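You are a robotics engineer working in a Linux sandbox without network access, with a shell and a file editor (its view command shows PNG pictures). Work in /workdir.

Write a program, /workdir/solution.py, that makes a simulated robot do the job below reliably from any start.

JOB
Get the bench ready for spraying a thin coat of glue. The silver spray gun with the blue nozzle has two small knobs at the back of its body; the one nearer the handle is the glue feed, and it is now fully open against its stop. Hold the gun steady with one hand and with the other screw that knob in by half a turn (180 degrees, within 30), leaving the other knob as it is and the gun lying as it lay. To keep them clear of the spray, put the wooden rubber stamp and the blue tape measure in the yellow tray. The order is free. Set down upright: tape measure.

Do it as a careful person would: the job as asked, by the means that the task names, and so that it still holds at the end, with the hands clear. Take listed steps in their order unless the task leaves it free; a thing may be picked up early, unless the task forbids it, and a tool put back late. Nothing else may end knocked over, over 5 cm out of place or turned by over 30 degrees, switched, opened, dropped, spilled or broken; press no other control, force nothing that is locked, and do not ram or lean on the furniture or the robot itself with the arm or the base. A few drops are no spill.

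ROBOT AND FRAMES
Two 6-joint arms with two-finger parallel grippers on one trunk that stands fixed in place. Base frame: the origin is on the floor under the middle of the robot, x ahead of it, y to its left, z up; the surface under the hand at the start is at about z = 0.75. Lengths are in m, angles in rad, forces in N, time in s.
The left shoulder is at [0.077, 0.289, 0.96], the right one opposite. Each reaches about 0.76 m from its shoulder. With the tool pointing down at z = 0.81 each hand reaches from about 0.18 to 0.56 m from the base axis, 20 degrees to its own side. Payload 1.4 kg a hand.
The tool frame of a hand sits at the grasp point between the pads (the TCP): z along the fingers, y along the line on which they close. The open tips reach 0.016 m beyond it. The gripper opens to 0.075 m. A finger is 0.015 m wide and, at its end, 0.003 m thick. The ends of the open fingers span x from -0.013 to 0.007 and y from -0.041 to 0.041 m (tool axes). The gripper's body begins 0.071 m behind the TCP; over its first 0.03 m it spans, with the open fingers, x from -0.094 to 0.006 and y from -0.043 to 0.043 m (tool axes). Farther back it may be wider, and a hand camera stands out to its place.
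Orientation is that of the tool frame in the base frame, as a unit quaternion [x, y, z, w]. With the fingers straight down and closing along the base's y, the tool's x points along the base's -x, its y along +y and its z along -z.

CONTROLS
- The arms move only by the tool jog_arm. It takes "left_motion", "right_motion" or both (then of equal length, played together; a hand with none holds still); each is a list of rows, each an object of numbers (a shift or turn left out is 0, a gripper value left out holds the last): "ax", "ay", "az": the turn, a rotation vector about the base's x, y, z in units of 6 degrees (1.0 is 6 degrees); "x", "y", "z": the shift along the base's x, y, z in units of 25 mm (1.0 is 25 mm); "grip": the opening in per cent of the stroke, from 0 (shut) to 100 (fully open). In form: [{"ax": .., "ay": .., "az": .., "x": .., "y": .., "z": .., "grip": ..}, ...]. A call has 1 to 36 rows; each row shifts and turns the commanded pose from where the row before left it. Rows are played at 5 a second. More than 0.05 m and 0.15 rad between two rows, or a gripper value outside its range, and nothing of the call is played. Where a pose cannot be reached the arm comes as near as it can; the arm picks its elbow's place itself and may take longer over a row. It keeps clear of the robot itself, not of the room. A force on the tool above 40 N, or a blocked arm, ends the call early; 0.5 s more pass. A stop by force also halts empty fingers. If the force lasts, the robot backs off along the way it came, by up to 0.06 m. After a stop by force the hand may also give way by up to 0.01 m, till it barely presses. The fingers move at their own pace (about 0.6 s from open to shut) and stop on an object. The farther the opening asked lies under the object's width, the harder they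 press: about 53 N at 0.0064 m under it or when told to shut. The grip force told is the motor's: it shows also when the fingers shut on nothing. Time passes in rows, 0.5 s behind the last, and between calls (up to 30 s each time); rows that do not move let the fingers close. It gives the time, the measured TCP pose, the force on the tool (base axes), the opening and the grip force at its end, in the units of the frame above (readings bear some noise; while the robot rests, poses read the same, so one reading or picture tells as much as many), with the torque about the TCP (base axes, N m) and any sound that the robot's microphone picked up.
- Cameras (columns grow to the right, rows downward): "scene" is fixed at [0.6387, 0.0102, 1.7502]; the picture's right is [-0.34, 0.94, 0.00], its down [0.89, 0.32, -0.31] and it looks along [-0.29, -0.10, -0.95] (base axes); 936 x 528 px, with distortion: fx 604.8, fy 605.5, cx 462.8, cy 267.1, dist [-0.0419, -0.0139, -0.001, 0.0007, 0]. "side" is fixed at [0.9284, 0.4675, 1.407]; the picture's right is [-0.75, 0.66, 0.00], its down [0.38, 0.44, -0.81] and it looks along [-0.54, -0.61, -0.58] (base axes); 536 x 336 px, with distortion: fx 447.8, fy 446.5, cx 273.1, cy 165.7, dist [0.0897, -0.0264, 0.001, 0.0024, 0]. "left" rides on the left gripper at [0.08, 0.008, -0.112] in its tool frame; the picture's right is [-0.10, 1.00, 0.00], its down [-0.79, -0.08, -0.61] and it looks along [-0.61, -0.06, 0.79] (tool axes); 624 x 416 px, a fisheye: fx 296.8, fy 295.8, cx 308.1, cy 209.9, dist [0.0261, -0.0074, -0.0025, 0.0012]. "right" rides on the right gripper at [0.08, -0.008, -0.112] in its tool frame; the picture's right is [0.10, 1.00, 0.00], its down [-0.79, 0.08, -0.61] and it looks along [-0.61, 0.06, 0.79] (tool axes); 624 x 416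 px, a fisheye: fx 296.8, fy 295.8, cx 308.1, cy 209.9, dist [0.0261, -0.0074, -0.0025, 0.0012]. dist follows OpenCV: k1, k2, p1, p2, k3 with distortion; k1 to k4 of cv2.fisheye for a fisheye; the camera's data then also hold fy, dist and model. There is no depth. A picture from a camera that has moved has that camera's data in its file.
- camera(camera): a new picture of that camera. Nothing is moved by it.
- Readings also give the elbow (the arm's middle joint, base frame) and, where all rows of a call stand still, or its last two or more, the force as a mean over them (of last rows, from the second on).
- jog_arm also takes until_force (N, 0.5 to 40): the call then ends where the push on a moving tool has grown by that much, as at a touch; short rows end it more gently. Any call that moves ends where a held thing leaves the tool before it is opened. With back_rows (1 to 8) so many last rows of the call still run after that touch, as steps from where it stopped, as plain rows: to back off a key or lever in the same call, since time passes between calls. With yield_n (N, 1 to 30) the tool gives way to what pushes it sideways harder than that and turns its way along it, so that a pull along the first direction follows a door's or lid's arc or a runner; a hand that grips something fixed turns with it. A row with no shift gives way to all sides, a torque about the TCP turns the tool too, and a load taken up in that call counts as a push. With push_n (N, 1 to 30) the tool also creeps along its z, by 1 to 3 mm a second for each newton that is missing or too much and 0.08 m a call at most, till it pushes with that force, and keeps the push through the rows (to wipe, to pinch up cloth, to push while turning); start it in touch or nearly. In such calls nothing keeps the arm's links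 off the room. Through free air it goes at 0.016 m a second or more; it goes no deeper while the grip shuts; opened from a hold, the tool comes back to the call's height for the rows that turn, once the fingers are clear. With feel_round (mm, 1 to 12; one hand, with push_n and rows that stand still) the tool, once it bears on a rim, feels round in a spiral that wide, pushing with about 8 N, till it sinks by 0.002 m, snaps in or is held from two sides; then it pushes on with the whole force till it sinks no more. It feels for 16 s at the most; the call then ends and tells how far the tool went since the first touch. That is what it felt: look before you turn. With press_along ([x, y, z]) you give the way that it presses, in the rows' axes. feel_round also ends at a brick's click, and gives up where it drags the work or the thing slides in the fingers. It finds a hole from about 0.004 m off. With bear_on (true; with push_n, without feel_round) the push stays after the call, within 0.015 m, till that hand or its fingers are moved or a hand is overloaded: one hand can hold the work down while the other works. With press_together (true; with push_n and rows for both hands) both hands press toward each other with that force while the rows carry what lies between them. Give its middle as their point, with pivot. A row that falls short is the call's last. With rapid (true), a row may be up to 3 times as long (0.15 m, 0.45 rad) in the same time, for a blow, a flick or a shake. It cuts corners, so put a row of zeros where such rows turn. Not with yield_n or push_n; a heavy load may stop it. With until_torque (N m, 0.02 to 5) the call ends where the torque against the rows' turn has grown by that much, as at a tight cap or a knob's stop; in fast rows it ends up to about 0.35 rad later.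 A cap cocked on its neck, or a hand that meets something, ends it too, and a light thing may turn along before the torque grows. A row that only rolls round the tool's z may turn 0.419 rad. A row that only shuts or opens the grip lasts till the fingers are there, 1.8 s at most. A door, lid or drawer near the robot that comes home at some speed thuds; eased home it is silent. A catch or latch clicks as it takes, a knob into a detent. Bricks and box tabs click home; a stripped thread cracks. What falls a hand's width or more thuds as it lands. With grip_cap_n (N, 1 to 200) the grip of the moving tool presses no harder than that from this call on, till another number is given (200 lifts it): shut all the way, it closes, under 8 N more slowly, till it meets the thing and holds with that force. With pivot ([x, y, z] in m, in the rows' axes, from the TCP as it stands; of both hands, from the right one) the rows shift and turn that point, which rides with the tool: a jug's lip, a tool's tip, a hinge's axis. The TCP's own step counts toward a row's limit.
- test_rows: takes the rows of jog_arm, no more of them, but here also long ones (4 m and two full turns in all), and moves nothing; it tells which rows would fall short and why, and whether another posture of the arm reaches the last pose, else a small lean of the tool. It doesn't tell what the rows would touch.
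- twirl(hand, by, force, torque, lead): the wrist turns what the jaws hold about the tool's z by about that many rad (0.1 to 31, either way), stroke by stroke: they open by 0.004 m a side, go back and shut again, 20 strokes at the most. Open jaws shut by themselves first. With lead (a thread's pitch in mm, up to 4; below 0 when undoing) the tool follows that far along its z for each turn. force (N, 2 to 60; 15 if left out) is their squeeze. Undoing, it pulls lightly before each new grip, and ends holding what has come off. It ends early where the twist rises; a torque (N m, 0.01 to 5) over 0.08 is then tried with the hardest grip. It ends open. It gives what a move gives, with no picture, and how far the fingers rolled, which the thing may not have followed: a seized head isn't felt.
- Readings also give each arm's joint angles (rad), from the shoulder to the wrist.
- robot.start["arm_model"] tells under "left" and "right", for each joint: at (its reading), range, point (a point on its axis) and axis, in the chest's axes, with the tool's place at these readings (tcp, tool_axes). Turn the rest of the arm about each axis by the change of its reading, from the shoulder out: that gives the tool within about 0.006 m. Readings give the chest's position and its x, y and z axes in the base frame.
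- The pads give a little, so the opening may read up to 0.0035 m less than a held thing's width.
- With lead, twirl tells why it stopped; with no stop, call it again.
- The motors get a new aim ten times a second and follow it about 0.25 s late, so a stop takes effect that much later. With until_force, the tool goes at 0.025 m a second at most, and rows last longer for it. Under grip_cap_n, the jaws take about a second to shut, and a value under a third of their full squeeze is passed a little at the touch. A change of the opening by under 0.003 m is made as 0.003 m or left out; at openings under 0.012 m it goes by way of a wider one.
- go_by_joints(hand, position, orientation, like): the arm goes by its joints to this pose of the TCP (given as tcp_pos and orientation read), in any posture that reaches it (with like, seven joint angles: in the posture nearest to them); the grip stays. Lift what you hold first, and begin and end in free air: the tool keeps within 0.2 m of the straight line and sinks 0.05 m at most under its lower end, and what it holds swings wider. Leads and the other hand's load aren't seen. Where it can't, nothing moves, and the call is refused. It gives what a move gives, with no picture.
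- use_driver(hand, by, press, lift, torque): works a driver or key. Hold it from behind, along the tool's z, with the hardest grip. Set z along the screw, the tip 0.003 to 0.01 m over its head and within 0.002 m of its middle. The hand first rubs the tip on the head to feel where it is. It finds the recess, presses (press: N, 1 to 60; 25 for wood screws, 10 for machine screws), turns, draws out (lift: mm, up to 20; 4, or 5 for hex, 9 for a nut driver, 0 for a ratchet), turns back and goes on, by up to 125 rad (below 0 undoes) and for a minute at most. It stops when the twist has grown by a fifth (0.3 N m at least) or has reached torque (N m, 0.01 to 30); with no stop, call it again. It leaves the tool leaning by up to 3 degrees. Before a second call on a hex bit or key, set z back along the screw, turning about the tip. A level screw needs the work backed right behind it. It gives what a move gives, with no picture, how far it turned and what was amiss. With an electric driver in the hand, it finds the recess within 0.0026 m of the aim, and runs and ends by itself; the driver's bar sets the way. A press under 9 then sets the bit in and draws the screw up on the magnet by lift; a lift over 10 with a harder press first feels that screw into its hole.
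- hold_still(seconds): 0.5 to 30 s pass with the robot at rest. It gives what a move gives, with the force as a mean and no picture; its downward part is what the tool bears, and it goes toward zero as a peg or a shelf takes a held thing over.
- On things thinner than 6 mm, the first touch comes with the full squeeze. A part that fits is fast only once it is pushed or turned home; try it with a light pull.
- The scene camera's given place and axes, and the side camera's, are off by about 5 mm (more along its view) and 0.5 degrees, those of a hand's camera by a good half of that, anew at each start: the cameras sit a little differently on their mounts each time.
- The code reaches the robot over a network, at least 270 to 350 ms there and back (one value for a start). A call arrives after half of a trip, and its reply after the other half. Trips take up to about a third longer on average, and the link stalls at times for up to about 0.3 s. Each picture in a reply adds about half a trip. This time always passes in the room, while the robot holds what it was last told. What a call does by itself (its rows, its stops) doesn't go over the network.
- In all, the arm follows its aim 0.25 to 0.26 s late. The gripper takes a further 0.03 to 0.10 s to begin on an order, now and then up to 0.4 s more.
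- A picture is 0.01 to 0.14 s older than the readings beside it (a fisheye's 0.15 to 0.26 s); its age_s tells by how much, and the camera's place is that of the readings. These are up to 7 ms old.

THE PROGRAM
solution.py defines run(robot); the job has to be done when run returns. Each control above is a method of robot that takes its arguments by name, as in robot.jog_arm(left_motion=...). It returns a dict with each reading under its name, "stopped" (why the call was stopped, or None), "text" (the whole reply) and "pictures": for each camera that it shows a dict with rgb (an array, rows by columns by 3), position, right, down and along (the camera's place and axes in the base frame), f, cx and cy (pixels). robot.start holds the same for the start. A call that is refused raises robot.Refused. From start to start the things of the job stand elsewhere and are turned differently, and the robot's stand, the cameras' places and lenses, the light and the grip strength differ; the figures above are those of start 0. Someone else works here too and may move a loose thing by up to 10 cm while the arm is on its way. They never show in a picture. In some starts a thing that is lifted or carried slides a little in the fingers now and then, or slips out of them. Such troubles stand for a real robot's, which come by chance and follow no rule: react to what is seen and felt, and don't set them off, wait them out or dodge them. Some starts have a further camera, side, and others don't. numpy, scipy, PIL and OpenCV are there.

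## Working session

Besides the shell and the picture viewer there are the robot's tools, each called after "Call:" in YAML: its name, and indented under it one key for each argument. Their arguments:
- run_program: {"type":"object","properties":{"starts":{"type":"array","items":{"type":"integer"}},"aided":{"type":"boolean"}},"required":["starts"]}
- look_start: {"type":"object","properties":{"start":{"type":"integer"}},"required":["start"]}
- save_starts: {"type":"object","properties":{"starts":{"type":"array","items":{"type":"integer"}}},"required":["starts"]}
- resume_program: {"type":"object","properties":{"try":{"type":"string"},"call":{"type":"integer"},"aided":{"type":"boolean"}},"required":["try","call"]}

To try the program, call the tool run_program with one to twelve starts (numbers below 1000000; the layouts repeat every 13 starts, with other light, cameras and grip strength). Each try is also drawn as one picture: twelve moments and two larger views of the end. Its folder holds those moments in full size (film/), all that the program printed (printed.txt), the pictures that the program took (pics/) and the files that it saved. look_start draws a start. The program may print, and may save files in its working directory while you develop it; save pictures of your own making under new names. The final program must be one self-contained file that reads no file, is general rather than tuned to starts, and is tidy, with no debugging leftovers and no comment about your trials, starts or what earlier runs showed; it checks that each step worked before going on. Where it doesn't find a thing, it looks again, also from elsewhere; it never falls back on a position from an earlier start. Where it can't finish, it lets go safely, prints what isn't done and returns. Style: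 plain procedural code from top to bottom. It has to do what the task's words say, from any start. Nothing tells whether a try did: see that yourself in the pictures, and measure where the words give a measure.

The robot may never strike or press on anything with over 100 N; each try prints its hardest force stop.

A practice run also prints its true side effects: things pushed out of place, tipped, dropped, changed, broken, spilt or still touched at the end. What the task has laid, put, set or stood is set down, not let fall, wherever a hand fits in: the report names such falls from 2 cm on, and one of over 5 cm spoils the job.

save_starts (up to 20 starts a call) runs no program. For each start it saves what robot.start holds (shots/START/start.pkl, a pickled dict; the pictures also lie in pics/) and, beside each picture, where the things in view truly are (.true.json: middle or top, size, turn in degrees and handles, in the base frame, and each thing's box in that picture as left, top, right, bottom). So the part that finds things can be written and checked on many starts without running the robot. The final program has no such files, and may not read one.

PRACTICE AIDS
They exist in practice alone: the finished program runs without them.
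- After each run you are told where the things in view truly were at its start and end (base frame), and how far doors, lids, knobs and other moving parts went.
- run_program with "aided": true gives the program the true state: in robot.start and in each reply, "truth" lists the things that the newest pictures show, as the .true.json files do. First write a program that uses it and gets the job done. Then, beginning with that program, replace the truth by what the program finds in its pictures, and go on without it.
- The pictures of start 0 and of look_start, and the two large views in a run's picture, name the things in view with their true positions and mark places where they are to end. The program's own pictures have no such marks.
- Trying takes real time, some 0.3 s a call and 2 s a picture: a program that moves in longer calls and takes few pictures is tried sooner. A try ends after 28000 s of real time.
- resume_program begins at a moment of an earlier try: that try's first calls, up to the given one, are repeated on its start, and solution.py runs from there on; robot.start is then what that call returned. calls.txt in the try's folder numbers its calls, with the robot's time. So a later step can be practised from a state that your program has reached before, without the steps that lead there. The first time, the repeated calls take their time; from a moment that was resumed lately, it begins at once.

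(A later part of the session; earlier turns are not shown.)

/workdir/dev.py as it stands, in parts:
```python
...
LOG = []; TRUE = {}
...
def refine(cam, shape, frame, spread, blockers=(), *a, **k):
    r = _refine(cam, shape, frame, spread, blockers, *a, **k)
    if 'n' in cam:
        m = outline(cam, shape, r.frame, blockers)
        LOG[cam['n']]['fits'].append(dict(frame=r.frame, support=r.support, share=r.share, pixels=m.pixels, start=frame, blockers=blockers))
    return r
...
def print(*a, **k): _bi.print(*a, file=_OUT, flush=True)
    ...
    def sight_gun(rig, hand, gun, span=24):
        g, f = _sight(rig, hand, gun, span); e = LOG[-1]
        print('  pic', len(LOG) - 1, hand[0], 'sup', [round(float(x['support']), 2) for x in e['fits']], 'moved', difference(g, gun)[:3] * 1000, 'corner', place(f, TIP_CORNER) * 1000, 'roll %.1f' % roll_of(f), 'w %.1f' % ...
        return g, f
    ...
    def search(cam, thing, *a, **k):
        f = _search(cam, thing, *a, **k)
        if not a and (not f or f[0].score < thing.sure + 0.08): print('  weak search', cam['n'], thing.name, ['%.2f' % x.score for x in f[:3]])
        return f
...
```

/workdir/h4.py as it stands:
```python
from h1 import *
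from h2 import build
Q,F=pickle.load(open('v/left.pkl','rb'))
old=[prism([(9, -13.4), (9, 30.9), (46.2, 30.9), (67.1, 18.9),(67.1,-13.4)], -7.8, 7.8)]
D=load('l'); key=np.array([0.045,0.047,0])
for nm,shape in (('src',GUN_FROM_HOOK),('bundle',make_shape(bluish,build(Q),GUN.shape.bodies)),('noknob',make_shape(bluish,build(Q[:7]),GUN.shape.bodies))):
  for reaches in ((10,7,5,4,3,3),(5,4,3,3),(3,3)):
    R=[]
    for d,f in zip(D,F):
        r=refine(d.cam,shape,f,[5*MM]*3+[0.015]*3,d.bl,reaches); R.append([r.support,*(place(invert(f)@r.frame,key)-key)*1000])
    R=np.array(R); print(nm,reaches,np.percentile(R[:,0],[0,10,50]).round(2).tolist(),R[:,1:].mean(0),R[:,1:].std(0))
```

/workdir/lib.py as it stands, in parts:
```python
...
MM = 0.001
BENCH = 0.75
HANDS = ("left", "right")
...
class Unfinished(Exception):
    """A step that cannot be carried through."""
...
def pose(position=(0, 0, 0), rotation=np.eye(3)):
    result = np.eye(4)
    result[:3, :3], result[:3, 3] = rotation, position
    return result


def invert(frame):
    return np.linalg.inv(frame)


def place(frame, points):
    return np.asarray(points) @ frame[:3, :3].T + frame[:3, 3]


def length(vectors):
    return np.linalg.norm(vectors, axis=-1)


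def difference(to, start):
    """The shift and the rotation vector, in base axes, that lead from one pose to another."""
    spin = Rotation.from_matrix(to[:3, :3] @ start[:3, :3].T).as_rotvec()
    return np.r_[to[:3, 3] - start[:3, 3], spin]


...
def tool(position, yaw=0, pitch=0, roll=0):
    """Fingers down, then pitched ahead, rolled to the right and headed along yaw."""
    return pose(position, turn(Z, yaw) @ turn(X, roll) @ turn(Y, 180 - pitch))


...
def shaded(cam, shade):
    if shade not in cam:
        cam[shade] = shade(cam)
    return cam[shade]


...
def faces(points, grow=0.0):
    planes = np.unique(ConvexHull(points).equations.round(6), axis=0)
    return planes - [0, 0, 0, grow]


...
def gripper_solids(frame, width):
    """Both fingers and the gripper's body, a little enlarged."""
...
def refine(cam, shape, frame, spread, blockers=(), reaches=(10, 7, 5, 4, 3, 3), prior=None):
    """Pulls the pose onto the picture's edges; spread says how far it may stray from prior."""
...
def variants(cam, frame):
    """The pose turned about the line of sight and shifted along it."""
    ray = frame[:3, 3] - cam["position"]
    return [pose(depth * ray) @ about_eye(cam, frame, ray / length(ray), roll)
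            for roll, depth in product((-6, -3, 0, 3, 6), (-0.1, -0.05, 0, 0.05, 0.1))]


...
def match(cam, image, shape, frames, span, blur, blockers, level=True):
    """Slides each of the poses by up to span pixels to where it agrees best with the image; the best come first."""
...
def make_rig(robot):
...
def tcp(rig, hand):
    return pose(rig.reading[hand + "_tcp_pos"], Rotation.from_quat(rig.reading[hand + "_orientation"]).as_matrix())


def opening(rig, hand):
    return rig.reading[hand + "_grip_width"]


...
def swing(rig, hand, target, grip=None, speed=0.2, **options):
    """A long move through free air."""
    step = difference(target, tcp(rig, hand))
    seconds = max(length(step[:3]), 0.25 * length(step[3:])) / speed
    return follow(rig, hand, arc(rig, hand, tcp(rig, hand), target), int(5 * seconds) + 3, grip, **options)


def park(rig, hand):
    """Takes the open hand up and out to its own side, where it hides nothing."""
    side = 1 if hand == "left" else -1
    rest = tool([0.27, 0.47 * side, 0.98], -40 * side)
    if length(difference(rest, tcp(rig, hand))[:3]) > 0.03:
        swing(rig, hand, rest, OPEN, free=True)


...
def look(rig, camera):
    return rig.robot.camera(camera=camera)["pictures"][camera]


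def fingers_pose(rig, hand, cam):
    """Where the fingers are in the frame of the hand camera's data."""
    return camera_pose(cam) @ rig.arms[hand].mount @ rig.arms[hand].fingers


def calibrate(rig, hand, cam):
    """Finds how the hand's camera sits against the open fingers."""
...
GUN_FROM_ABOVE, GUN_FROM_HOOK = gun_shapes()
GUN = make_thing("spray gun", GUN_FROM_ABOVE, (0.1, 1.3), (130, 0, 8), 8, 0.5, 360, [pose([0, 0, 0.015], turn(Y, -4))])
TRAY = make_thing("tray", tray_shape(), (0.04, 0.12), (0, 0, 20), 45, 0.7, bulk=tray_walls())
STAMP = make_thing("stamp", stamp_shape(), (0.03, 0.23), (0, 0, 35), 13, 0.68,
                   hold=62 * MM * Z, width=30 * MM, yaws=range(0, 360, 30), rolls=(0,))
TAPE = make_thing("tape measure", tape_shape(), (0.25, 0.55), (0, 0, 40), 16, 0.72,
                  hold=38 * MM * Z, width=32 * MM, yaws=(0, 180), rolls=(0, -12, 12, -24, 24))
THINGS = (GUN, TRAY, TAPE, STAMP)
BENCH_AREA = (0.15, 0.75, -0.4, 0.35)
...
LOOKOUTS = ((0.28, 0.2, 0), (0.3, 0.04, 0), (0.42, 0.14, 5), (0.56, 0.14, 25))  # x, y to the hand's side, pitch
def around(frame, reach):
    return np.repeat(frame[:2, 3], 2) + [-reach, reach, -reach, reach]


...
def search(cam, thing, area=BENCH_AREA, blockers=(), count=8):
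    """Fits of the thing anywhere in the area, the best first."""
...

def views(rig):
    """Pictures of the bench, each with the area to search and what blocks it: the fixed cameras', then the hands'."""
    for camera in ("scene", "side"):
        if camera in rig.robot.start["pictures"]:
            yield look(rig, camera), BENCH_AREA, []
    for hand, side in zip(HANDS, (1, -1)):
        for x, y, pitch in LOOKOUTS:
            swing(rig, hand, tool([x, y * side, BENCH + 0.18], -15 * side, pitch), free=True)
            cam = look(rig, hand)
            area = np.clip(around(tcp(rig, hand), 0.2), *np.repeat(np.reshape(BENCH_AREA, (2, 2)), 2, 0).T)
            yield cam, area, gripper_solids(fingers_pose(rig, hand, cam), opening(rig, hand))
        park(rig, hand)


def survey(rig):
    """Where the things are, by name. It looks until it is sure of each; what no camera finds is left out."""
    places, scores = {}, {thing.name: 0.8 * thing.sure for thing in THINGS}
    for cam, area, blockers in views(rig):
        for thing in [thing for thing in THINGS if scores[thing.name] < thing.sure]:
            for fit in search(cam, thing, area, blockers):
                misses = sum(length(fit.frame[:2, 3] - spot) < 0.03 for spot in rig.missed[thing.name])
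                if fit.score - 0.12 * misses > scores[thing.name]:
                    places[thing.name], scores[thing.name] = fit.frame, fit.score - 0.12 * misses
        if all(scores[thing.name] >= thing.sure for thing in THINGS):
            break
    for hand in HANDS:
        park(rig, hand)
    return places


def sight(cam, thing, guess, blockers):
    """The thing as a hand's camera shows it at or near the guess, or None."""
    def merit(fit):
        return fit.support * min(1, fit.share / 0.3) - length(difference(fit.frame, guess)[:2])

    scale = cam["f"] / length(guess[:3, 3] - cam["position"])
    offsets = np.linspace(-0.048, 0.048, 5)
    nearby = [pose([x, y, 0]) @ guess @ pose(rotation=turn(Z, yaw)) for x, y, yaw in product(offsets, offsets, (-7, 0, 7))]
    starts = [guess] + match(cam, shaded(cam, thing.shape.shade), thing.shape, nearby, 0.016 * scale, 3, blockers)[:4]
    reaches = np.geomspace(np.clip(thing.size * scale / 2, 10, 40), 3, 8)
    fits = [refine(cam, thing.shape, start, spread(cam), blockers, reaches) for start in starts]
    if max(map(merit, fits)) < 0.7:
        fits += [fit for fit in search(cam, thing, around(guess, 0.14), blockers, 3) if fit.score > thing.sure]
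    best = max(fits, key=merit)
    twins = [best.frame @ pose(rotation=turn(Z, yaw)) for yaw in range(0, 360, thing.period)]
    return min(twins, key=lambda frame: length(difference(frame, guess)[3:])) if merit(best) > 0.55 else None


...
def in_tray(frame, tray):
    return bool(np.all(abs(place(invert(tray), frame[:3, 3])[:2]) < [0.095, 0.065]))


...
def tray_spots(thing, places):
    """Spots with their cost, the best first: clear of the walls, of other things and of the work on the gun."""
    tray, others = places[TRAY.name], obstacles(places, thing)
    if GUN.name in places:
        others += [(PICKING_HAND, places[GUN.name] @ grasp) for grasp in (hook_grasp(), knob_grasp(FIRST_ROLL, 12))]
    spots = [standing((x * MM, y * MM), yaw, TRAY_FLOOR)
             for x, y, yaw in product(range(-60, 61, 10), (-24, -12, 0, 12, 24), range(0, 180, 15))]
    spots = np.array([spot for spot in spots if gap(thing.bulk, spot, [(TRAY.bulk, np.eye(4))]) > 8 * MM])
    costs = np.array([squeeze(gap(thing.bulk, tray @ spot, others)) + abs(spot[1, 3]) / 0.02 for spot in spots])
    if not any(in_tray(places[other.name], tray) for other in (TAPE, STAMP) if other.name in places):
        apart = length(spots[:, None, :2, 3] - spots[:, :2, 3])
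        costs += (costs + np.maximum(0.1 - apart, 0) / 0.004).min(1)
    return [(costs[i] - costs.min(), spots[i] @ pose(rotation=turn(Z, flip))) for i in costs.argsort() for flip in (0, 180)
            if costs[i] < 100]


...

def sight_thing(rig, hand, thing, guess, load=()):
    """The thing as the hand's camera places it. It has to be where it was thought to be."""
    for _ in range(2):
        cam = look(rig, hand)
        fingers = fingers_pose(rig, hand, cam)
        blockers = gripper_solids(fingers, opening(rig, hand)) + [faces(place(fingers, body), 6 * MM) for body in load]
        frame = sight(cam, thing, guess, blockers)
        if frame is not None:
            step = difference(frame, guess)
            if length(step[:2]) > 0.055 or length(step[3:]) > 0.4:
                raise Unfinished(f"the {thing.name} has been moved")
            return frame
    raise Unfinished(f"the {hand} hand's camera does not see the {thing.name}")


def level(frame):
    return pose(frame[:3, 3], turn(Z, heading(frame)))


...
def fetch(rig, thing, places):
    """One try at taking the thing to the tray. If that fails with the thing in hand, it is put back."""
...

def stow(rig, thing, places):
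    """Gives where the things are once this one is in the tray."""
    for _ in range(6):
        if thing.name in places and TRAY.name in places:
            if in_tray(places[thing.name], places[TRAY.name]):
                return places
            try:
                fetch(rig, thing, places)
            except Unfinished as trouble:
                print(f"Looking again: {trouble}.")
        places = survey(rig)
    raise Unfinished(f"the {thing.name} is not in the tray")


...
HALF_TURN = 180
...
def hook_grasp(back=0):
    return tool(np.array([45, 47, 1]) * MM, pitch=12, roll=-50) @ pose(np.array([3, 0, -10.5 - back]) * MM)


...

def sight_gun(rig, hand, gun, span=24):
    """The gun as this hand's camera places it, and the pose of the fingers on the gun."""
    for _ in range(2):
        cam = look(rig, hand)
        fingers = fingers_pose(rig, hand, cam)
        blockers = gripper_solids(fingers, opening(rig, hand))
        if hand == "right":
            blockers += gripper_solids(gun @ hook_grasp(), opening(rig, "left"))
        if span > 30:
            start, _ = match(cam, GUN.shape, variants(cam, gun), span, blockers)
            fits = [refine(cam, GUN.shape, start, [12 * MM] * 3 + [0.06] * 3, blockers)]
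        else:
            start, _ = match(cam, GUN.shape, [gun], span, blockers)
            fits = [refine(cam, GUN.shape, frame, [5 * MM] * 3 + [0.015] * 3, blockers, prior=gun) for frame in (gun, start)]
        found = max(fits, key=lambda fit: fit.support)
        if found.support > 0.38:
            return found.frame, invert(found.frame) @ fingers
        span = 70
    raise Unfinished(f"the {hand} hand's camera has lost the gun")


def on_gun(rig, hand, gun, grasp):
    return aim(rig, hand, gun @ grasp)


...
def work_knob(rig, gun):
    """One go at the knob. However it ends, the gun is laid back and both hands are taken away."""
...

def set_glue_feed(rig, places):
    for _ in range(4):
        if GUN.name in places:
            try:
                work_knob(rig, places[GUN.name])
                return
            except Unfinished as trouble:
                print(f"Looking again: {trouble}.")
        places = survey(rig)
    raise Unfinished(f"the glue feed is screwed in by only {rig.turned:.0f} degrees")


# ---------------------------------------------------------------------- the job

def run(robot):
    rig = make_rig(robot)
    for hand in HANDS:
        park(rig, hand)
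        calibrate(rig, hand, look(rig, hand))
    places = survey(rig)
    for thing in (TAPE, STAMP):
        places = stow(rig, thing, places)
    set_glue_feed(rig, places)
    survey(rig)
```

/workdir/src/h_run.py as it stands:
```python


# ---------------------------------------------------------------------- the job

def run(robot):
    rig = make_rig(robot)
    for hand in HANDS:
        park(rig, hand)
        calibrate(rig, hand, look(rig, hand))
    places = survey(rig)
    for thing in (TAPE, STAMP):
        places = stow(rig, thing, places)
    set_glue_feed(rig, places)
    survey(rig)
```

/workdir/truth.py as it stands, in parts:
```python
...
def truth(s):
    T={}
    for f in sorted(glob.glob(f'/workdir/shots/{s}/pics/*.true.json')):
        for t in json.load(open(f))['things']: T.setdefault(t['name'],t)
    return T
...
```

View /workdir/v/a.png

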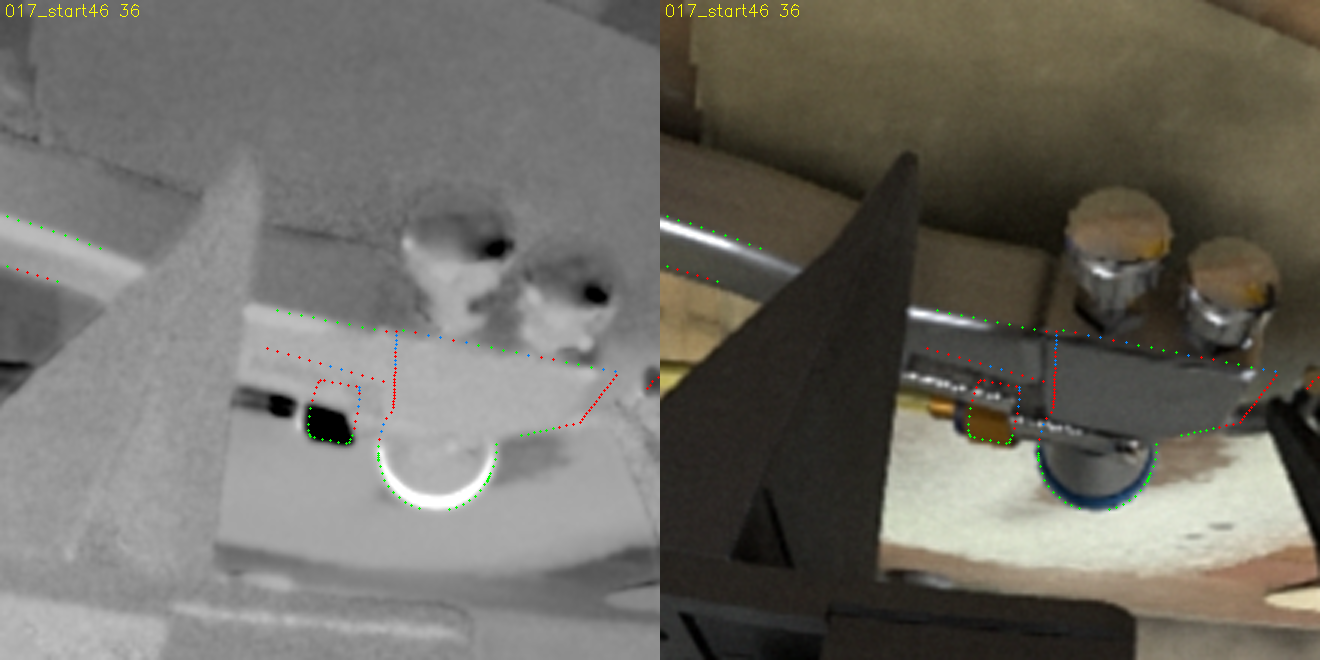

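```bash
cd /workdir && python3 - <<'E'
s=open('src/g_knob.py').read()
a=s.index('def sight_gun'); b=s.index('def on_gun')
s=s[:a]+'''def fit_gun(cam, shape, guess, blockers, afar):
    """The best fit close to the guess. The search is widened from afar, or where that fit is poor."""
    image = shaded(cam, shape.shade)
    fits = [refine(cam, shape, start, [5 * MM] * 3 + [0.015] * 3, blockers, prior=guess)
            for start in [guess] + match(cam, image, shape, [guess], 24, 2, blockers, level=False)]
    best = max(fits, key=lambda fit: fit.support)
    if afar or best.support < 0.42:
        fits = [refine(cam, shape, start, [12 * MM] * 3 + [0.06] * 3, blockers)
                for start in match(cam, image, shape, variants(cam, guess), 70, 2, blockers, level=False)[:6]]
        best = max([best] + [fit for fit in fits if fit.support > best.support + 0.03], key=lambda fit: fit.support)
    return best


def sight_gun(rig, hand, gun, afar=False):
    """The gun as this hand's camera places it, and the pose of the fingers on the gun."""
    shape, least = (GUN_FROM_HOOK, 0.48) if hand == "left" else (GUN_FROM_ABOVE, 0.38)
    for _ in range(2):
        cam = look(rig, hand)
        fingers = fingers_pose(rig, hand, cam)
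        blockers = gripper_solids(fingers, opening(rig, hand))
        if hand == "right":
            blockers += gripper_solids(gun @ hook_grasp(), opening(rig, "left"))
        found = fit_gun(cam, shape, gun, blockers, afar)
        if found.support > least:
            return found.frame, invert(found.frame) @ fingers
        afar = True
    raise Unfinished(f"the {hand} hand's camera has lost the gun")


'''+s[b:]
s=s.replace('span=50','afar=True')
a=s.index('def set_glue_feed')
s=s[:a]+'''def feed_is_set(rig):
    return abs(rig.turned - HALF_TURN) < 15


def set_glue_feed(rig, places):
    """Gives where the things are once the knob is turned, or after five goes at it."""
    for _ in range(5):
        if feed_is_set(rig):
            break
        try:
            if GUN.name in places:
                work_knob(rig, places[GUN.name])
        except Unfinished as trouble:
            print(f"Looking again: {trouble}.")
        places = survey(rig)
    return places
'''
open('src/g_knob.py','w').write(s)

s=open('src/f_stow.py').read()
a=s.index('def sight_thing'); b=s.index('def level(')
s=s[:a]+'''def sight_thing(rig, hand, thing, guess, load=()):
    """The thing as the hand's camera places it. It has to be about where it was thought to be."""
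    leeway = 0.055 + 0.02 * misses(rig, thing, guess)
    for _ in range(2):
        cam = look(rig, hand)
        fingers = fingers_pose(rig, hand, cam)
        blockers = gripper_solids(fingers, opening(rig, hand)) + [faces(place(fingers, body), 6 * MM) for body in load]
        frame = sight(cam, thing, guess, blockers)
        if frame is not None:
            step = difference(frame, guess)
            if length(step[:2]) < leeway and length(step[3:]) < 8 * leeway:
                return frame
    rig.missed[thing.name].append(guess[:2, 3])
    raise Unfinished(f"the {hand} hand's camera does not see the {thing.name} where it was")


'''+s[b:]
a=s.index('def stow(')
s=s[:a]+'''def is_stowed(thing, places):
    return thing.name in places and TRAY.name in places and in_tray(places[thing.name], places[TRAY.name])


def stow(rig, thing, places):
    """Gives where the things are once this one is in the tray, or after six goes at it."""
    for _ in range(6):
        if is_stowed(thing, places):
            break
        try:
            if thing.name in places and TRAY.name in places:
                fetch(rig, thing, places)
        except Unfinished as trouble:
            print(f"Looking again: {trouble}.")
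        places = survey(rig)
    return places
'''
s=s.replace('if not any(in_tray(places[other.name], tray) for other in (TAPE, STAMP) if other.name in places):','if not any(is_stowed(other, places) for other in (TAPE, STAMP)):')
open('src/f_stow.py','w').write(s)

s=open('src/e_find.py').read()
a=s.index('def views('); b=s.index('def sight(')
s=s[:a]+'''def views(rig):
    """Pictures of the bench, each with the area to search and what blocks the view."""
    yield look(rig, "scene"), BENCH_AREA, []
    for hand, side in zip(HANDS, (1, -1)):
        for x, y, pitch in LOOKOUTS:
            swing(rig, hand, tool([x, y * side, BENCH + 0.18], -15 * side, pitch), free=True)
            cam = look(rig, hand)
            yield cam, around(tcp(rig, hand), 0.2), gripper_solids(fingers_pose(rig, hand, cam), opening(rig, hand))
        park(rig, hand)
    if "side" in rig.robot.start["pictures"]:
        yield look(rig, "side"), BENCH_AREA, []


def misses(rig, thing, frame):
    """How often a hand has come for the thing at this place and not seen it."""
    return sum(length(frame[:2, 3] - spot) < 0.03 for spot in rig.missed[thing.name])


def survey(rig):
    """Where the things are, by name. It looks on until it is sure of each; what no camera finds is left out."""
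    places, scores = {}, {thing.name: 0.8 * thing.sure for thing in THINGS}
    for cam, area, blockers in views(rig):
        for thing in [thing for thing in THINGS if scores[thing.name] < thing.sure]:
            for fit in search(cam, thing, area, blockers):
                score = fit.score - 0.1 * misses(rig, thing, fit.frame)
                if score > scores[thing.name]:
                    places[thing.name], scores[thing.name] = fit.frame, score
        if all(scores[thing.name] >= thing.sure for thing in THINGS):
            break
    for hand in HANDS:
        park(rig, hand)
    return places


'''+s[b:]
s=s.replace('''    return np.repeat(frame[:2, 3], 2) + [-reach, reach, -reach, reach]
''','''    """The part of the bench within reach of a pose."""
    area = np.repeat(frame[:2, 3], 2) + [-reach, reach, -reach, reach]
    return np.clip(area, np.repeat(BENCH_AREA[::2], 2), np.repeat(BENCH_AREA[1::2], 2))
''')
open('src/e_find.py','w').write(s)

open('src/h_run.py','w').write('''

# ---------------------------------------------------------------------- the job

def run(robot):
    rig, places = make_rig(robot), {}
    try:
        for hand in HANDS:
            park(rig, hand)
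            if not calibrate(rig, hand, look(rig, hand)) and not calibrate(rig, hand, robot.start["pictures"][hand]):
                print(f"The {hand} hand's camera does not show the fingers clearly; going by its given place.")
        places = survey(rig)
        for thing in (TAPE, STAMP):
            places = stow(rig, thing, places)
        places = set_glue_feed(rig, places)
        for thing in (TAPE, STAMP):
            places = stow(rig, thing, places)
    except (Unfinished, robot.Refused) as trouble:
        print(f"Stopping: {trouble}.")
    for thing in (TAPE, STAMP):
        if not is_stowed(thing, places):
            print(f"Not done: the {thing.name} is not seen in the tray.")
    if not feed_is_set(rig):
        print(f"Not done: the glue feed is screwed in by only {rig.turned:.0f} degrees.")
''')
s=open('dev.py').read()
s=s.replace("def sight_gun(rig, hand, gun, span=24):\n        g, f = _sight(rig, hand, gun, span)","def sight_gun(rig, hand, gun, afar=False):\n        g, f = _sight(rig, hand, gun, afar)")
s=s.replace("[round(float(x['support']), 2) for x in e['fits']]","'%.2f (%d)' % ([x['support'] for x in e['fits'] if x['frame'] is g][0], len(e['fits']))")
s=s.replace("""        if not a and (not f or f[0].score < thing.sure + 0.08): print('  weak search', cam['n'], thing.name, ['%.2f' % x.score for x in f[:3]])""",
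"""        if len(a) < 3 and (cam['model'] == 'fisheye' or not f or f[0].score < thing.sure + 0.03): print('  search', cam['n'], LOG[cam['n']]['name'], thing.name, ['%.2f %.0f %.0f' % (x.score, *(x.frame[:2, 3] * 1000)) for x in f[:1]])""")
s=s.replace("""        LOG[cam['n']]['fits'].append(dict(frame=r.frame, support=r.support, share=r.share, pixels=m.pixels, start=frame, blockers=blockers))""",
"""        LOG[cam['n']]['fits'].append(dict(frame=r.frame, support=r.support, share=r.share, pixels=m.pixels, start=frame, blockers=blockers))""")
open('dev.py','w').write(s)
E
cat src/[a-z]_*.py > lib.py; cat src/[a-z]_*.py dev.py > solution.py; python3 -c "import lib" && python3 h4.py | head -3; python3 - <<'E'
import pickle
from lib import *
import truth
# calibration still works with the explicit edge order
for s in (0,200,233):
    d=truth.start(s); rig=make_rig(SimpleNamespace(start=d))
    print([(calibrate(rig,h,d['pictures'][h]),(rig.arms[h].fingers[:3,3]*1000).round(1).tolist()) for h in HANDS])
E
```

```text
src (10, 7, 5, 4, 3, 3) [0.63, 0.65, 0.7] [0.  0.1 0. ] [0.3 0.4 0.3]
src (5, 4, 3, 3) [0.63, 0.65, 0.7] [0.  0.1 0. ] [0.3 0.4 0.3]
src (3, 3) [0.62, 0.65, 0.7] [0.  0.1 0. ] [0.3 0.4 0.3]
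[(np.True_, [-0.4, 0.1, 3.5]), (np.True_, [-2.4, -0.2, 5.5])]
[(np.True_, [1.4, -0.3, -2.4]), (np.True_, [1.4, 0.2, -1.0])]
[(np.True_, [-1.4, 0.9, -3.1]), (np.True_, [3.9, 1.5, -5.4])]
```

Call:
run_program:
  starts: [300,301,302,303,304,305,306,307,308,309,310,311]

```text
start 300: the program ran to its end; ended at 346 s after 148 calls; force stops 0; side effects: none; picture: runs/021_start300/film.png
truly, at the start (base frame, m): glue spray gun middle [0.618, -0.128, 0.771], turned 21.0 degrees; glue flow knob middle [0.527, -0.111, 0.765], turned to 360.0 degrees (shut 0.0, open 360.0); check stamp middle [0.304, -0.244, 0.789], turned -137.0 degrees; pad tray top [0.33, -0.047, 0.754], turned -101.0 degrees; tape measure middle [0.405, 0.149, 0.783], turned -94.0 degrees; heel pad tray middle [0.33, -0.047, 0.77], turned -101.0 degrees; spray width knob middle [0.527, -0.088, 0.765], turned to 180.0 degrees (shut 0.0, open 180.0); spray gun trigger middle [0.624, -0.126, 0.771], turned to -0.0 degrees (shut 0.0, open 16.0); medium foam insole middle [0.696, 0.176, 0.755], turned -179.0 degrees; medium foam insole middle [0.7, 0.179, 0.758], turned -180.0 degrees; crumpled film scrap middle [0.718, -0.259, 0.755]
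truly, at the end (base frame, m): glue spray gun middle [0.618, -0.129, 0.771], turned 22.0 degrees; glue flow knob middle [0.527, -0.113, 0.765], turned to 181.6 degrees (shut 0.0, open 360.0); check stamp middle [0.324, -0.09, 0.793], turned -40.0 degrees; pad tray top [0.33, -0.047, 0.754], turned -101.0 degrees; tape measure middle [0.335, -0.005, 0.787], turned -101.0 degrees; blue air hose middle [0.591, -0.649, 0.797]
truly, parts that move: glue flow knob turns from 0 (shut) to 360 (open) degrees: 360 at the start, 181.6 to 360 on the way, 181.6 at the end; spray width knob turns from 0 (shut) to 180 (open) degrees: 180 at the start, 180 to 180 on the way, 180 at the end; spray gun trigger turns from 0 (shut) to 16 (open) degrees: -0 at the start, -0 to -0 on the way, -0 at the end

start 301: the program ran to its end; ended at 338 s after 141 calls; force stops 0; side effects: none; picture: runs/021_start301/film.png
truly, at the start (base frame, m): glue spray gun middle [0.618, -0.128, 0.771], turned 21.0 degrees; glue flow knob middle [0.527, -0.111, 0.765], turned to 360.0 degrees (shut 0.0, open 360.0); check stamp middle [0.39, -0.107, 0.789], turned -27.0 degrees; pad tray top [0.289, 0.061, 0.754], turned 114.0 degrees; tape measure middle [0.448, 0.083, 0.783], turned -122.0 degrees; heel pad tray middle [0.289, 0.061, 0.77], turned 114.0 degrees; blue air hose middle [0.591, -0.649, 0.797]; spray width knob middle [0.527, -0.088, 0.765], turned to 180.0 degrees (shut 0.0, open 180.0); blue crate lid middle [0.658, -0.495, 0.757], turned -90.0 degrees; woven sack of foam blanks middle [0.708, -0.491, 0.824], turned -89.0 degrees; medium foam insole middle [0.696, 0.176, 0.755], turned -179.0 degrees; medium foam insole middle [0.7, 0.179, 0.758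], turned -180.0 degrees; spray gun trigger middle [0.624, -0.126, 0.771], turned to -0.0 degrees (shut 0.0, open 16.0)
truly, at the end (base frame, m): glue spray gun middle [0.618, -0.129, 0.771], turned 22.0 degrees; glue flow knob middle [0.528, -0.113, 0.765], turned to 185.9 degrees (shut 0.0, open 360.0); check stamp middle [0.264, 0.113, 0.793], turned 39.0 degrees; pad tray top [0.289, 0.061, 0.754], turned 114.0 degrees; tape measure middle [0.304, 0.017, 0.787], turned -66.0 degrees; blue air hose middle [0.591, -0.649, 0.797]
truly, parts that move: glue flow knob turns from 0 (shut) to 360 (open) degrees: 360 at the start, 185.9 to 360 on the way, 185.9 at the end; spray width knob turns from 0 (shut) to 180 (open) degrees: 180 at the start, 180 to 180 on the way, 180 at the end; spray gun trigger turns from 0 (shut) to 16 (open) degrees: -0 at the start, -0 to -0 on the way, -0 at the end

start 302: the program ran to its end; ended at 334 s after 138 calls; force stops 0; side effects: none; picture: runs/021_start302/film.png
truly, at the start (base frame, m): glue spray gun middle [0.618, -0.128, 0.771], turned 21.0 degrees; glue flow knob middle [0.527, -0.111, 0.765], turned to 360.0 degrees (shut 0.0, open 360.0); check stamp middle [0.27, -0.102, 0.789], turned -1.0 degrees; pad tray top [0.314, 0.139, 0.754], turned -95.0 degrees; tape measure middle [0.457, 0.086, 0.783], turned -99.0 degrees; heel pad tray middle [0.314, 0.139, 0.77], turned -95.0 degrees; blue air hose middle [0.591, -0.649, 0.797]; spray width knob middle [0.527, -0.088, 0.765], turned to 180.0 degrees (shut 0.0, open 180.0); blue crate lid middle [0.658, -0.495, 0.757], turned -90.0 degrees; woven sack of foam blanks middle [0.708, -0.491, 0.824], turned -89.0 degrees; medium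 foam insole middle [0.696, 0.176, 0.755], turned -179.0 degrees; medium foam insole middle [0.7, 0.179, 0.758], turned -180.0 degrees; spray gun trigger middle [0.624, -0.126, 0.771], turned to -0.0 degrees (shut 0.0, open 16.0); yellow glue hose middle [0.769, -0.456, 0.901]
truly, at the end (base frame, m): glue spray gun middle [0.619, -0.13, 0.771], turned 22.0 degrees; glue flow knob middle [0.528, -0.115, 0.765], turned to 183.1 degrees (shut 0.0, open 360.0); check stamp middle [0.315, 0.092, 0.793], turned 25.0 degrees; pad tray top [0.314, 0.139, 0.754], turned -95.0 degrees; tape measure middle [0.315, 0.178, 0.787], turned 175.0 degrees; heel pad tray middle [0.314, 0.139, 0.77], turned -95.0 degrees; blue air hose middle [0.591, -0.649, 0.797]; blue crate lid middle [0.658, -0.495, 0.757], turned -90.0 degrees
truly, parts that move: glue flow knob turns from 0 (shut) to 360 (open) degrees: 360 at the start, 183.1 to 360 on the way, 183.1 at the end; spray width knob turns from 0 (shut) to 180 (open) degrees: 180 at the start, 180 to 180 on the way, 180 at the end; spray gun trigger turns from 0 (shut) to 16 (open) degrees: -0 at the start, -0 to -0 on the way, -0 at the end

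start 303: the program ran to its end; ended at 421 s after 175 calls; force stops 0; side effects: none; picture: runs/021_start303/film.png
truly, at the start (base frame, m): glue spray gun middle [0.668, -0.078, 0.771], turned 21.0 degrees; glue flow knob middle [0.577, -0.061, 0.765], turned to 360.0 degrees (shut 0.0, open 360.0); check stamp middle [0.39, -0.214, 0.789], turned 159.0 degrees; pad tray top [0.339, 0.103, 0.754], turned -24.0 degrees; tape measure middle [0.508, 0.202, 0.783], turned -60.0 degrees; heel pad tray middle [0.339, 0.103, 0.77], turned -24.0 degrees; spray width knob middle [0.577, -0.039, 0.765], turned to 180.0 degrees (shut 0.0, open 180.0); spray gun trigger middle [0.674, -0.076, 0.771], turned to -0.0 degrees (shut 0.0, open 16.0)
truly, at the end (base frame, m): glue spray gun middle [0.67, -0.08, 0.771], turned 21.0 degrees; glue flow knob middle [0.579, -0.063, 0.765], turned to 185.7 degrees (shut 0.0, open 360.0); check stamp middle [0.287, 0.121, 0.793], turned -121.0 degrees; pad tray top [0.329, 0.095, 0.754], turned -29.0 degrees; tape measure middle [0.369, 0.074, 0.787], turned -30.0 degrees; blue air hose middle [0.641, -0.599, 0.797]; heel pad tray middle [0.329, 0.095, 0.77], turned -29.0 degrees
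truly, parts that move: glue flow knob turns from 0 (shut) to 360 (open) degrees: 360 at the start, 185.7 to 360 on the way, 185.7 at the end; spray width knob turns from 0 (shut) to 180 (open) degrees: 180 at the start, 180 to 180 on the way, 180 at the end; spray gun trigger turns from 0 (shut) to 16 (open) degrees: -0 at the start, -0 to -0 on the way, -0 at the end

start 304: the program ran to its end; ended at 337 s after 136 calls; force stops 0; side effects: none; picture: runs/021_start304/film.png
truly, at the start (base frame, m): glue spray gun middle [0.618, -0.078, 0.771], turned 21.0 degrees; glue flow knob middle [0.527, -0.061, 0.765], turned to 360.0 degrees (shut 0.0, open 360.0); check stamp middle [0.397, -0.08, 0.789], turned 10.0 degrees; pad tray top [0.266, 0.05, 0.754], turned 85.0 degrees; tape measure middle [0.449, 0.045, 0.783], turned -128.0 degrees; heel pad tray middle [0.266, 0.05, 0.77], turned 85.0 degrees; spray width knob middle [0.527, -0.038, 0.765], turned to 180.0 degrees (shut 0.0, open 180.0); spray gun trigger middle [0.624, -0.076, 0.771], turned to -0.0 degrees (shut 0.0, open 16.0); medium foam insole middle [0.696, 0.226, 0.755], turned -179.0 degrees; medium foam insole middle [0.7, 0.229, 0.758], turned -180.0 degrees
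truly, at the end (base frame, m): glue spray gun middle [0.617, -0.079, 0.771], turned 22.0 degrees; glue flow knob middle [0.526, -0.064, 0.765], turned to 184.0 degrees (shut 0.0, open 360.0); check stamp middle [0.263, 0.003, 0.793], turned -35.0 degrees; pad tray top [0.266, 0.05, 0.754], turned 85.0 degrees; tape measure middle [0.269, 0.092, 0.787], turned -5.0 degrees; blue air hose middle [0.591, -0.599, 0.797]; blue crate lid middle [0.658, -0.445, 0.757], turned -90.0 degrees
truly, parts that move: glue flow knob turns from 0 (shut) to 360 (open) degrees: 360 at the start, 184 to 360 on the way, 184 at the end; spray width knob turns from 0 (shut) to 180 (open) degrees: 180 at the start, 180 to 180 on the way, 180 at the end; spray gun trigger turns from 0 (shut) to 16 (open) degrees: -0 at the start, -0 to -0 on the way, -0 at the end

start 305: the program ran to its end; ended at 356 s after 146 calls; force stops 0; side effects: none; picture: runs/021_start305/film.png
truly, at the start (base frame, m): glue spray gun middle [0.618, -0.128, 0.771], turned 21.0 degrees; glue flow knob middle [0.527, -0.111, 0.765], turned to 360.0 degrees (shut 0.0, open 360.0); check stamp middle [0.27, -0.099, 0.789], turned -93.0 degrees; pad tray top [0.295, 0.134, 0.754], turned -24.0 degrees; tape measure middle [0.441, -0.027, 0.783], turned 116.0 degrees; heel pad tray middle [0.295, 0.134, 0.77], turned -24.0 degrees; spray width knob middle [0.527, -0.088, 0.765], turned to 180.0 degrees (shut 0.0, open 180.0); medium foam insole middle [0.696, 0.176, 0.755], turned -179.0 degrees; medium foam insole middle [0.7, 0.179, 0.758], turned -180.0 degrees; spray gun trigger middle [0.624, -0.126, 0.771], turned to -0.0 degrees (shut 0.0, open 16.0)
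truly, at the end (base frame, m): glue spray gun middle [0.617, -0.128, 0.771], turned 21.0 degrees; glue flow knob middle [0.527, -0.111, 0.765], turned to 181.9 degrees (shut 0.0, open 360.0); check stamp middle [0.241, 0.16, 0.793], turned -97.0 degrees; pad tray top [0.295, 0.134, 0.754], turned -24.0 degrees; tape measure middle [0.327, 0.121, 0.787], turned 156.0 degrees; heel pad tray middle [0.295, 0.134, 0.77], turned -24.0 degrees; blue air hose middle [0.59, -0.649, 0.797]
truly, parts that move: glue flow knob turns from 0 (shut) to 360 (open) degrees: 360 at the start, 181.9 to 360 on the way, 181.9 at the end; spray width knob turns from 0 (shut) to 180 (open) degrees: 180 at the start, 180 to 180 on the way, 180 at the end; spray gun trigger turns from 0 (shut) to 16 (open) degrees: -0 at the start, -0 to -0 on the way, -0 at the end

start 306: the program ran to its end; ended at 338 s after 144 calls; force stops 0; side effects: none; picture: runs/021_start306/film.png
truly, at the start (base frame, m): glue spray gun middle [0.618, -0.128, 0.771], turned 21.0 degrees; glue flow knob middle [0.527, -0.111, 0.765], turned to 360.0 degrees (shut 0.0, open 360.0); check stamp middle [0.307, -0.232, 0.789], turned -124.0 degrees; pad tray top [0.314, -0.051, 0.754], turned -145.0 degrees; tape measure middle [0.469, 0.133, 0.783], turned 50.0 degrees; heel pad tray middle [0.314, -0.051, 0.77], turned -145.0 degrees; spray width knob middle [0.527, -0.088, 0.765], turned to 180.0 degrees (shut 0.0, open 180.0); spray gun trigger middle [0.624, -0.126, 0.771], turned to -0.0 degrees (shut 0.0, open 16.0); crumpled film scrap middle [0.718, -0.259, 0.755]
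truly, at the end (base frame, m): glue spray gun middle [0.619, -0.13, 0.771], turned 22.0 degrees; glue flow knob middle [0.528, -0.113, 0.765], turned to 182.9 degrees (shut 0.0, open 360.0); check stamp middle [0.336, -0.035, 0.793], turned -100.0 degrees; pad tray top [0.314, -0.051, 0.754], turned -145.0 degrees; tape measure middle [0.282, -0.079, 0.787], turned -54.0 degrees; blue air hose middle [0.591, -0.649, 0.797]; blue crate lid middle [0.658, -0.495, 0.757], turned -90.0 degrees
truly, parts that move: glue flow knob turns from 0 (shut) to 360 (open) degrees: 360 at the start, 182.9 to 360 on the way, 182.9 at the end; spray width knob turns from 0 (shut) to 180 (open) degrees: 180 at the start, 180 to 180 on the way, 180 at the end; spray gun trigger turns from 0 (shut) to 16 (open) degrees: -0 at the start, -0 to -0 on the way, -0 at the end

start 307: the program ran to its end; ended at 436 s after 185 calls; force stops 0; side effects: pad tray was pushed out of place; picture: runs/021_start307/film.png
truly, at the start (base frame, m): glue spray gun middle [0.618, -0.128, 0.771], turned 21.0 degrees; glue flow knob middle [0.527, -0.111, 0.765], turned to 360.0 degrees (shut 0.0, open 360.0); check stamp middle [0.306, -0.194, 0.789], turned 151.0 degrees; pad tray top [0.298, -0.006, 0.754], turned -91.0 degrees; tape measure middle [0.431, 0.041, 0.783], turned -22.0 degrees; heel pad tray middle [0.298, -0.006, 0.77], turned -91.0 degrees; spray width knob middle [0.527, -0.088, 0.765], turned to 180.0 degrees (shut 0.0, open 180.0); spray gun trigger middle [0.624, -0.126, 0.771], turned to -0.0 degrees (shut 0.0, open 16.0)
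truly, at the end (base frame, m): glue spray gun middle [0.62, -0.13, 0.771], turned 21.0 degrees; glue flow knob middle [0.529, -0.113, 0.765], turned to 182.8 degrees (shut 0.0, open 360.0); check stamp middle [0.204, 0.016, 0.793], turned -167.0 degrees; pad tray top [0.222, -0.016, 0.754], turned -63.0 degrees; tape measure middle [0.245, -0.059, 0.787], turned -63.0 degrees; blue air hose middle [0.591, -0.649, 0.797]
truly, parts that move: glue flow knob turns from 0 (shut) to 360 (open) degrees: 360 at the start, 182.8 to 360 on the way, 182.8 at the end; spray width knob turns from 0 (shut) to 180 (open) degrees: 180 at the start, 180 to 180 on the way, 180 at the end; spray gun trigger turns from 0 (shut) to 16 (open) degrees: -0 at the start, -0 to -0 on the way, -0 at the end

start 308: the program ran to its end; ended at 344 s after 139 calls; force stops 0; side effects: none; picture: runs/021_start308/film.png
truly, at the start (base frame, m): glue spray gun middle [0.618, -0.128, 0.771], turned 21.0 degrees; glue flow knob middle [0.527, -0.111, 0.765], turned to 360.0 degrees (shut 0.0, open 360.0); check stamp middle [0.38, -0.139, 0.789], turned 156.0 degrees; pad tray top [0.327, 0.0, 0.754], turned -172.0 degrees; tape measure middle [0.461, 0.196, 0.783], turned -114.0 degrees; heel pad tray middle [0.327, 0.0, 0.77], turned -172.0 degrees; spray width knob middle [0.527, -0.088, 0.765], turned to 180.0 degrees (shut 0.0, open 180.0); spray gun trigger middle [0.624, -0.126, 0.771], turned to -0.0 degrees (shut 0.0, open 16.0)
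truly, at the end (base frame, m): glue spray gun middle [0.619, -0.129, 0.771], turned 21.0 degrees; glue flow knob middle [0.528, -0.112, 0.765], turned to 183.1 degrees (shut 0.0, open 360.0); check stamp middle [0.276, -0.009, 0.793], turned 109.0 degrees; pad tray top [0.327, 0.0, 0.754], turned -172.0 degrees; tape measure middle [0.353, 0.01, 0.787], turned 83.0 degrees; blue air hose middle [0.591, -0.649, 0.797]
truly, parts that move: glue flow knob turns from 0 (shut) to 360 (open) degrees: 360 at the start, 183.1 to 360 on the way, 183.1 at the end; spray width knob turns from 0 (shut) to 180 (open) degrees: 180 at the start, 180 to 180 on the way, 180 at the end; spray gun trigger turns from 0 (shut) to 16 (open) degrees: -0 at the start, -0 to -0 on the way, -0 at the end

start 309: the program ran to its end; ended at 378 s after 148 calls; force stops 0; side effects: none; picture: runs/021_start309/film.png
truly, at the start (base frame, m): glue spray gun middle [0.618, -0.128, 0.771], turned 21.0 degrees; glue flow knob middle [0.527, -0.111, 0.765], turned to 360.0 degrees (shut 0.0, open 360.0); check stamp middle [0.442, -0.127, 0.789], turned -76.0 degrees; pad tray top [0.336, 0.145, 0.754], turned -99.0 degrees; tape measure middle [0.442, -0.016, 0.783], turned -174.0 degrees; heel pad tray middle [0.336, 0.145, 0.77], turned -99.0 degrees; spray width knob middle [0.527, -0.088, 0.765], turned to 180.0 degrees (shut 0.0, open 180.0); spray gun trigger middle [0.624, -0.126, 0.771], turned to -0.0 degrees (shut 0.0, open 16.0); medium foam insole middle [0.696, 0.176, 0.755], turned -179.0 degrees; medium foam insole middle [0.7, 0.179, 0.758], turned -180.0 degrees; crumpled film scrap middle [0.718, -0.259, 0.755]
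truly, at the end (base frame, m): glue spray gun middle [0.619, -0.129, 0.771], turned 21.0 degrees; glue flow knob middle [0.529, -0.112, 0.765], turned to 181.4 degrees (shut 0.0, open 360.0); check stamp middle [0.349, 0.203, 0.793], turned -24.0 degrees; pad tray top [0.336, 0.145, 0.754], turned -99.0 degrees; tape measure middle [0.333, 0.111, 0.787], turned -99.0 degrees; heel pad tray middle [0.336, 0.145, 0.77], turned -99.0 degrees; blue air hose middle [0.591, -0.649, 0.797]
truly, parts that move: glue flow knob turns from 0 (shut) to 360 (open) degrees: 360 at the start, 181.4 to 360 on the way, 181.4 at the end; spray width knob turns from 0 (shut) to 180 (open) degrees: 180 at the start, 180 to 180 on the way, 180 at the end; spray gun trigger turns from 0 (shut) to 16 (open) degrees: -0 at the start, -0 to -0 on the way, -0 at the end

start 310: the program ran to its end; ended at 328 s after 141 calls; force stops 0; side effects: none; picture: runs/021_start310/film.png
truly, at the start (base frame, m): glue spray gun middle [0.618, -0.127, 0.771], turned 21.0 degrees; glue flow knob middle [0.527, -0.111, 0.765], turned to 360.0 degrees (shut 0.0, open 360.0); check stamp middle [0.263, -0.006, 0.789], turned -21.0 degrees; pad tray top [0.294, 0.151, 0.754], turned 79.0 degrees; tape measure middle [0.431, 0.155, 0.783], turned -47.0 degrees; heel pad tray middle [0.294, 0.151, 0.77], turned 79.0 degrees; blue air hose middle [0.591, -0.649, 0.797]; blue crate lid middle [0.658, -0.495, 0.757], turned -90.0 degrees; spray width knob middle [0.527, -0.088, 0.765], turned to 180.0 degrees (shut 0.0, open 180.0); woven sack of foam blanks middle [0.709, -0.491, 0.824], turned -89.0 degrees; medium foam insole middle [0.696, 0.176, 0.755], turned -179.0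 degrees; medium foam insole middle [0.7, 0.179, 0.758], turned -180.0 degrees; yellow glue hose middle [0.769, -0.456, 0.901]
truly, at the end (base frame, m): glue spray gun middle [0.618, -0.128, 0.771], turned 22.0 degrees; glue flow knob middle [0.527, -0.112, 0.765], turned to 185.2 degrees (shut 0.0, open 360.0); check stamp middle [0.283, 0.112, 0.793], turned 22.0 degrees; pad tray top [0.294, 0.151, 0.754], turned 79.0 degrees; tape measure middle [0.298, 0.189, 0.787], turned -11.0 degrees; heel pad tray middle [0.294, 0.151, 0.77], turned 79.0 degrees; blue air hose middle [0.591, -0.649, 0.797]
truly, parts that move: glue flow knob turns from 0 (shut) to 360 (open) degrees: 360 at the start, 185.2 to 360 on the way, 185.2 at the end; spray width knob turns from 0 (shut) to 180 (open) degrees: 180 at the start, 180 to 180 on the way, 180 at the end; spray gun trigger turns from 0 (shut) to 16 (open) degrees: -0 at the start, -0 to -0 on the way, -0 at the end

start 311: the program ran to its end; ended at 376 s after 152 calls; force stops 0; side effects: none; picture: runs/021_start311/film.png
truly, at the start (base frame, m): glue spray gun middle [0.618, -0.128, 0.771], turned 21.0 degrees; glue flow knob middle [0.527, -0.111, 0.765], turned to 360.0 degrees (shut 0.0, open 360.0); check stamp middle [0.423, -0.204, 0.789], turned 151.0 degrees; pad tray top [0.299, 0.151, 0.754], turned -41.0 degrees; tape measure middle [0.397, -0.03, 0.783], turned 32.0 degrees; heel pad tray middle [0.299, 0.151, 0.77], turned -41.0 degrees; spray width knob middle [0.527, -0.088, 0.765], turned to 180.0 degrees (shut 0.0, open 180.0); spray gun trigger middle [0.624, -0.126, 0.771], turned to -0.0 degrees (shut 0.0, open 16.0); crumpled film scrap middle [0.718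, -0.259, 0.755]; medium foam insole middle [0.696, 0.176, 0.755], turned -179.0 degrees
truly, at the end (base frame, m): glue spray gun middle [0.619, -0.13, 0.771], turned 21.0 degrees; glue flow knob middle [0.529, -0.113, 0.765], turned to 183.4 degrees (shut 0.0, open 360.0); check stamp middle [0.276, 0.187, 0.793], turned -134.0 degrees; pad tray top [0.299, 0.151, 0.754], turned -41.0 degrees; tape measure middle [0.33, 0.125, 0.787], turned 138.0 degrees; heel pad tray middle [0.299, 0.151, 0.77], turned -41.0 degrees; blue air hose middle [0.591, -0.649, 0.797]; blue crate lid middle [0.658, -0.495, 0.757], turned -90.0 degrees
truly, parts that move: glue flow knob turns from 0 (shut) to 360 (open) degrees: 360 at the start, 183.4 to 360 on the way, 183.4 at the end; spray width knob turns from 0 (shut) to 180 (open) degrees: 180 at the start, 180 to 180 on the way, 180 at the end; spray gun trigger turns from 0 (shut) to 16 (open) degrees: -0 at the start, -0 to -0 on the way, -0 at the end
```

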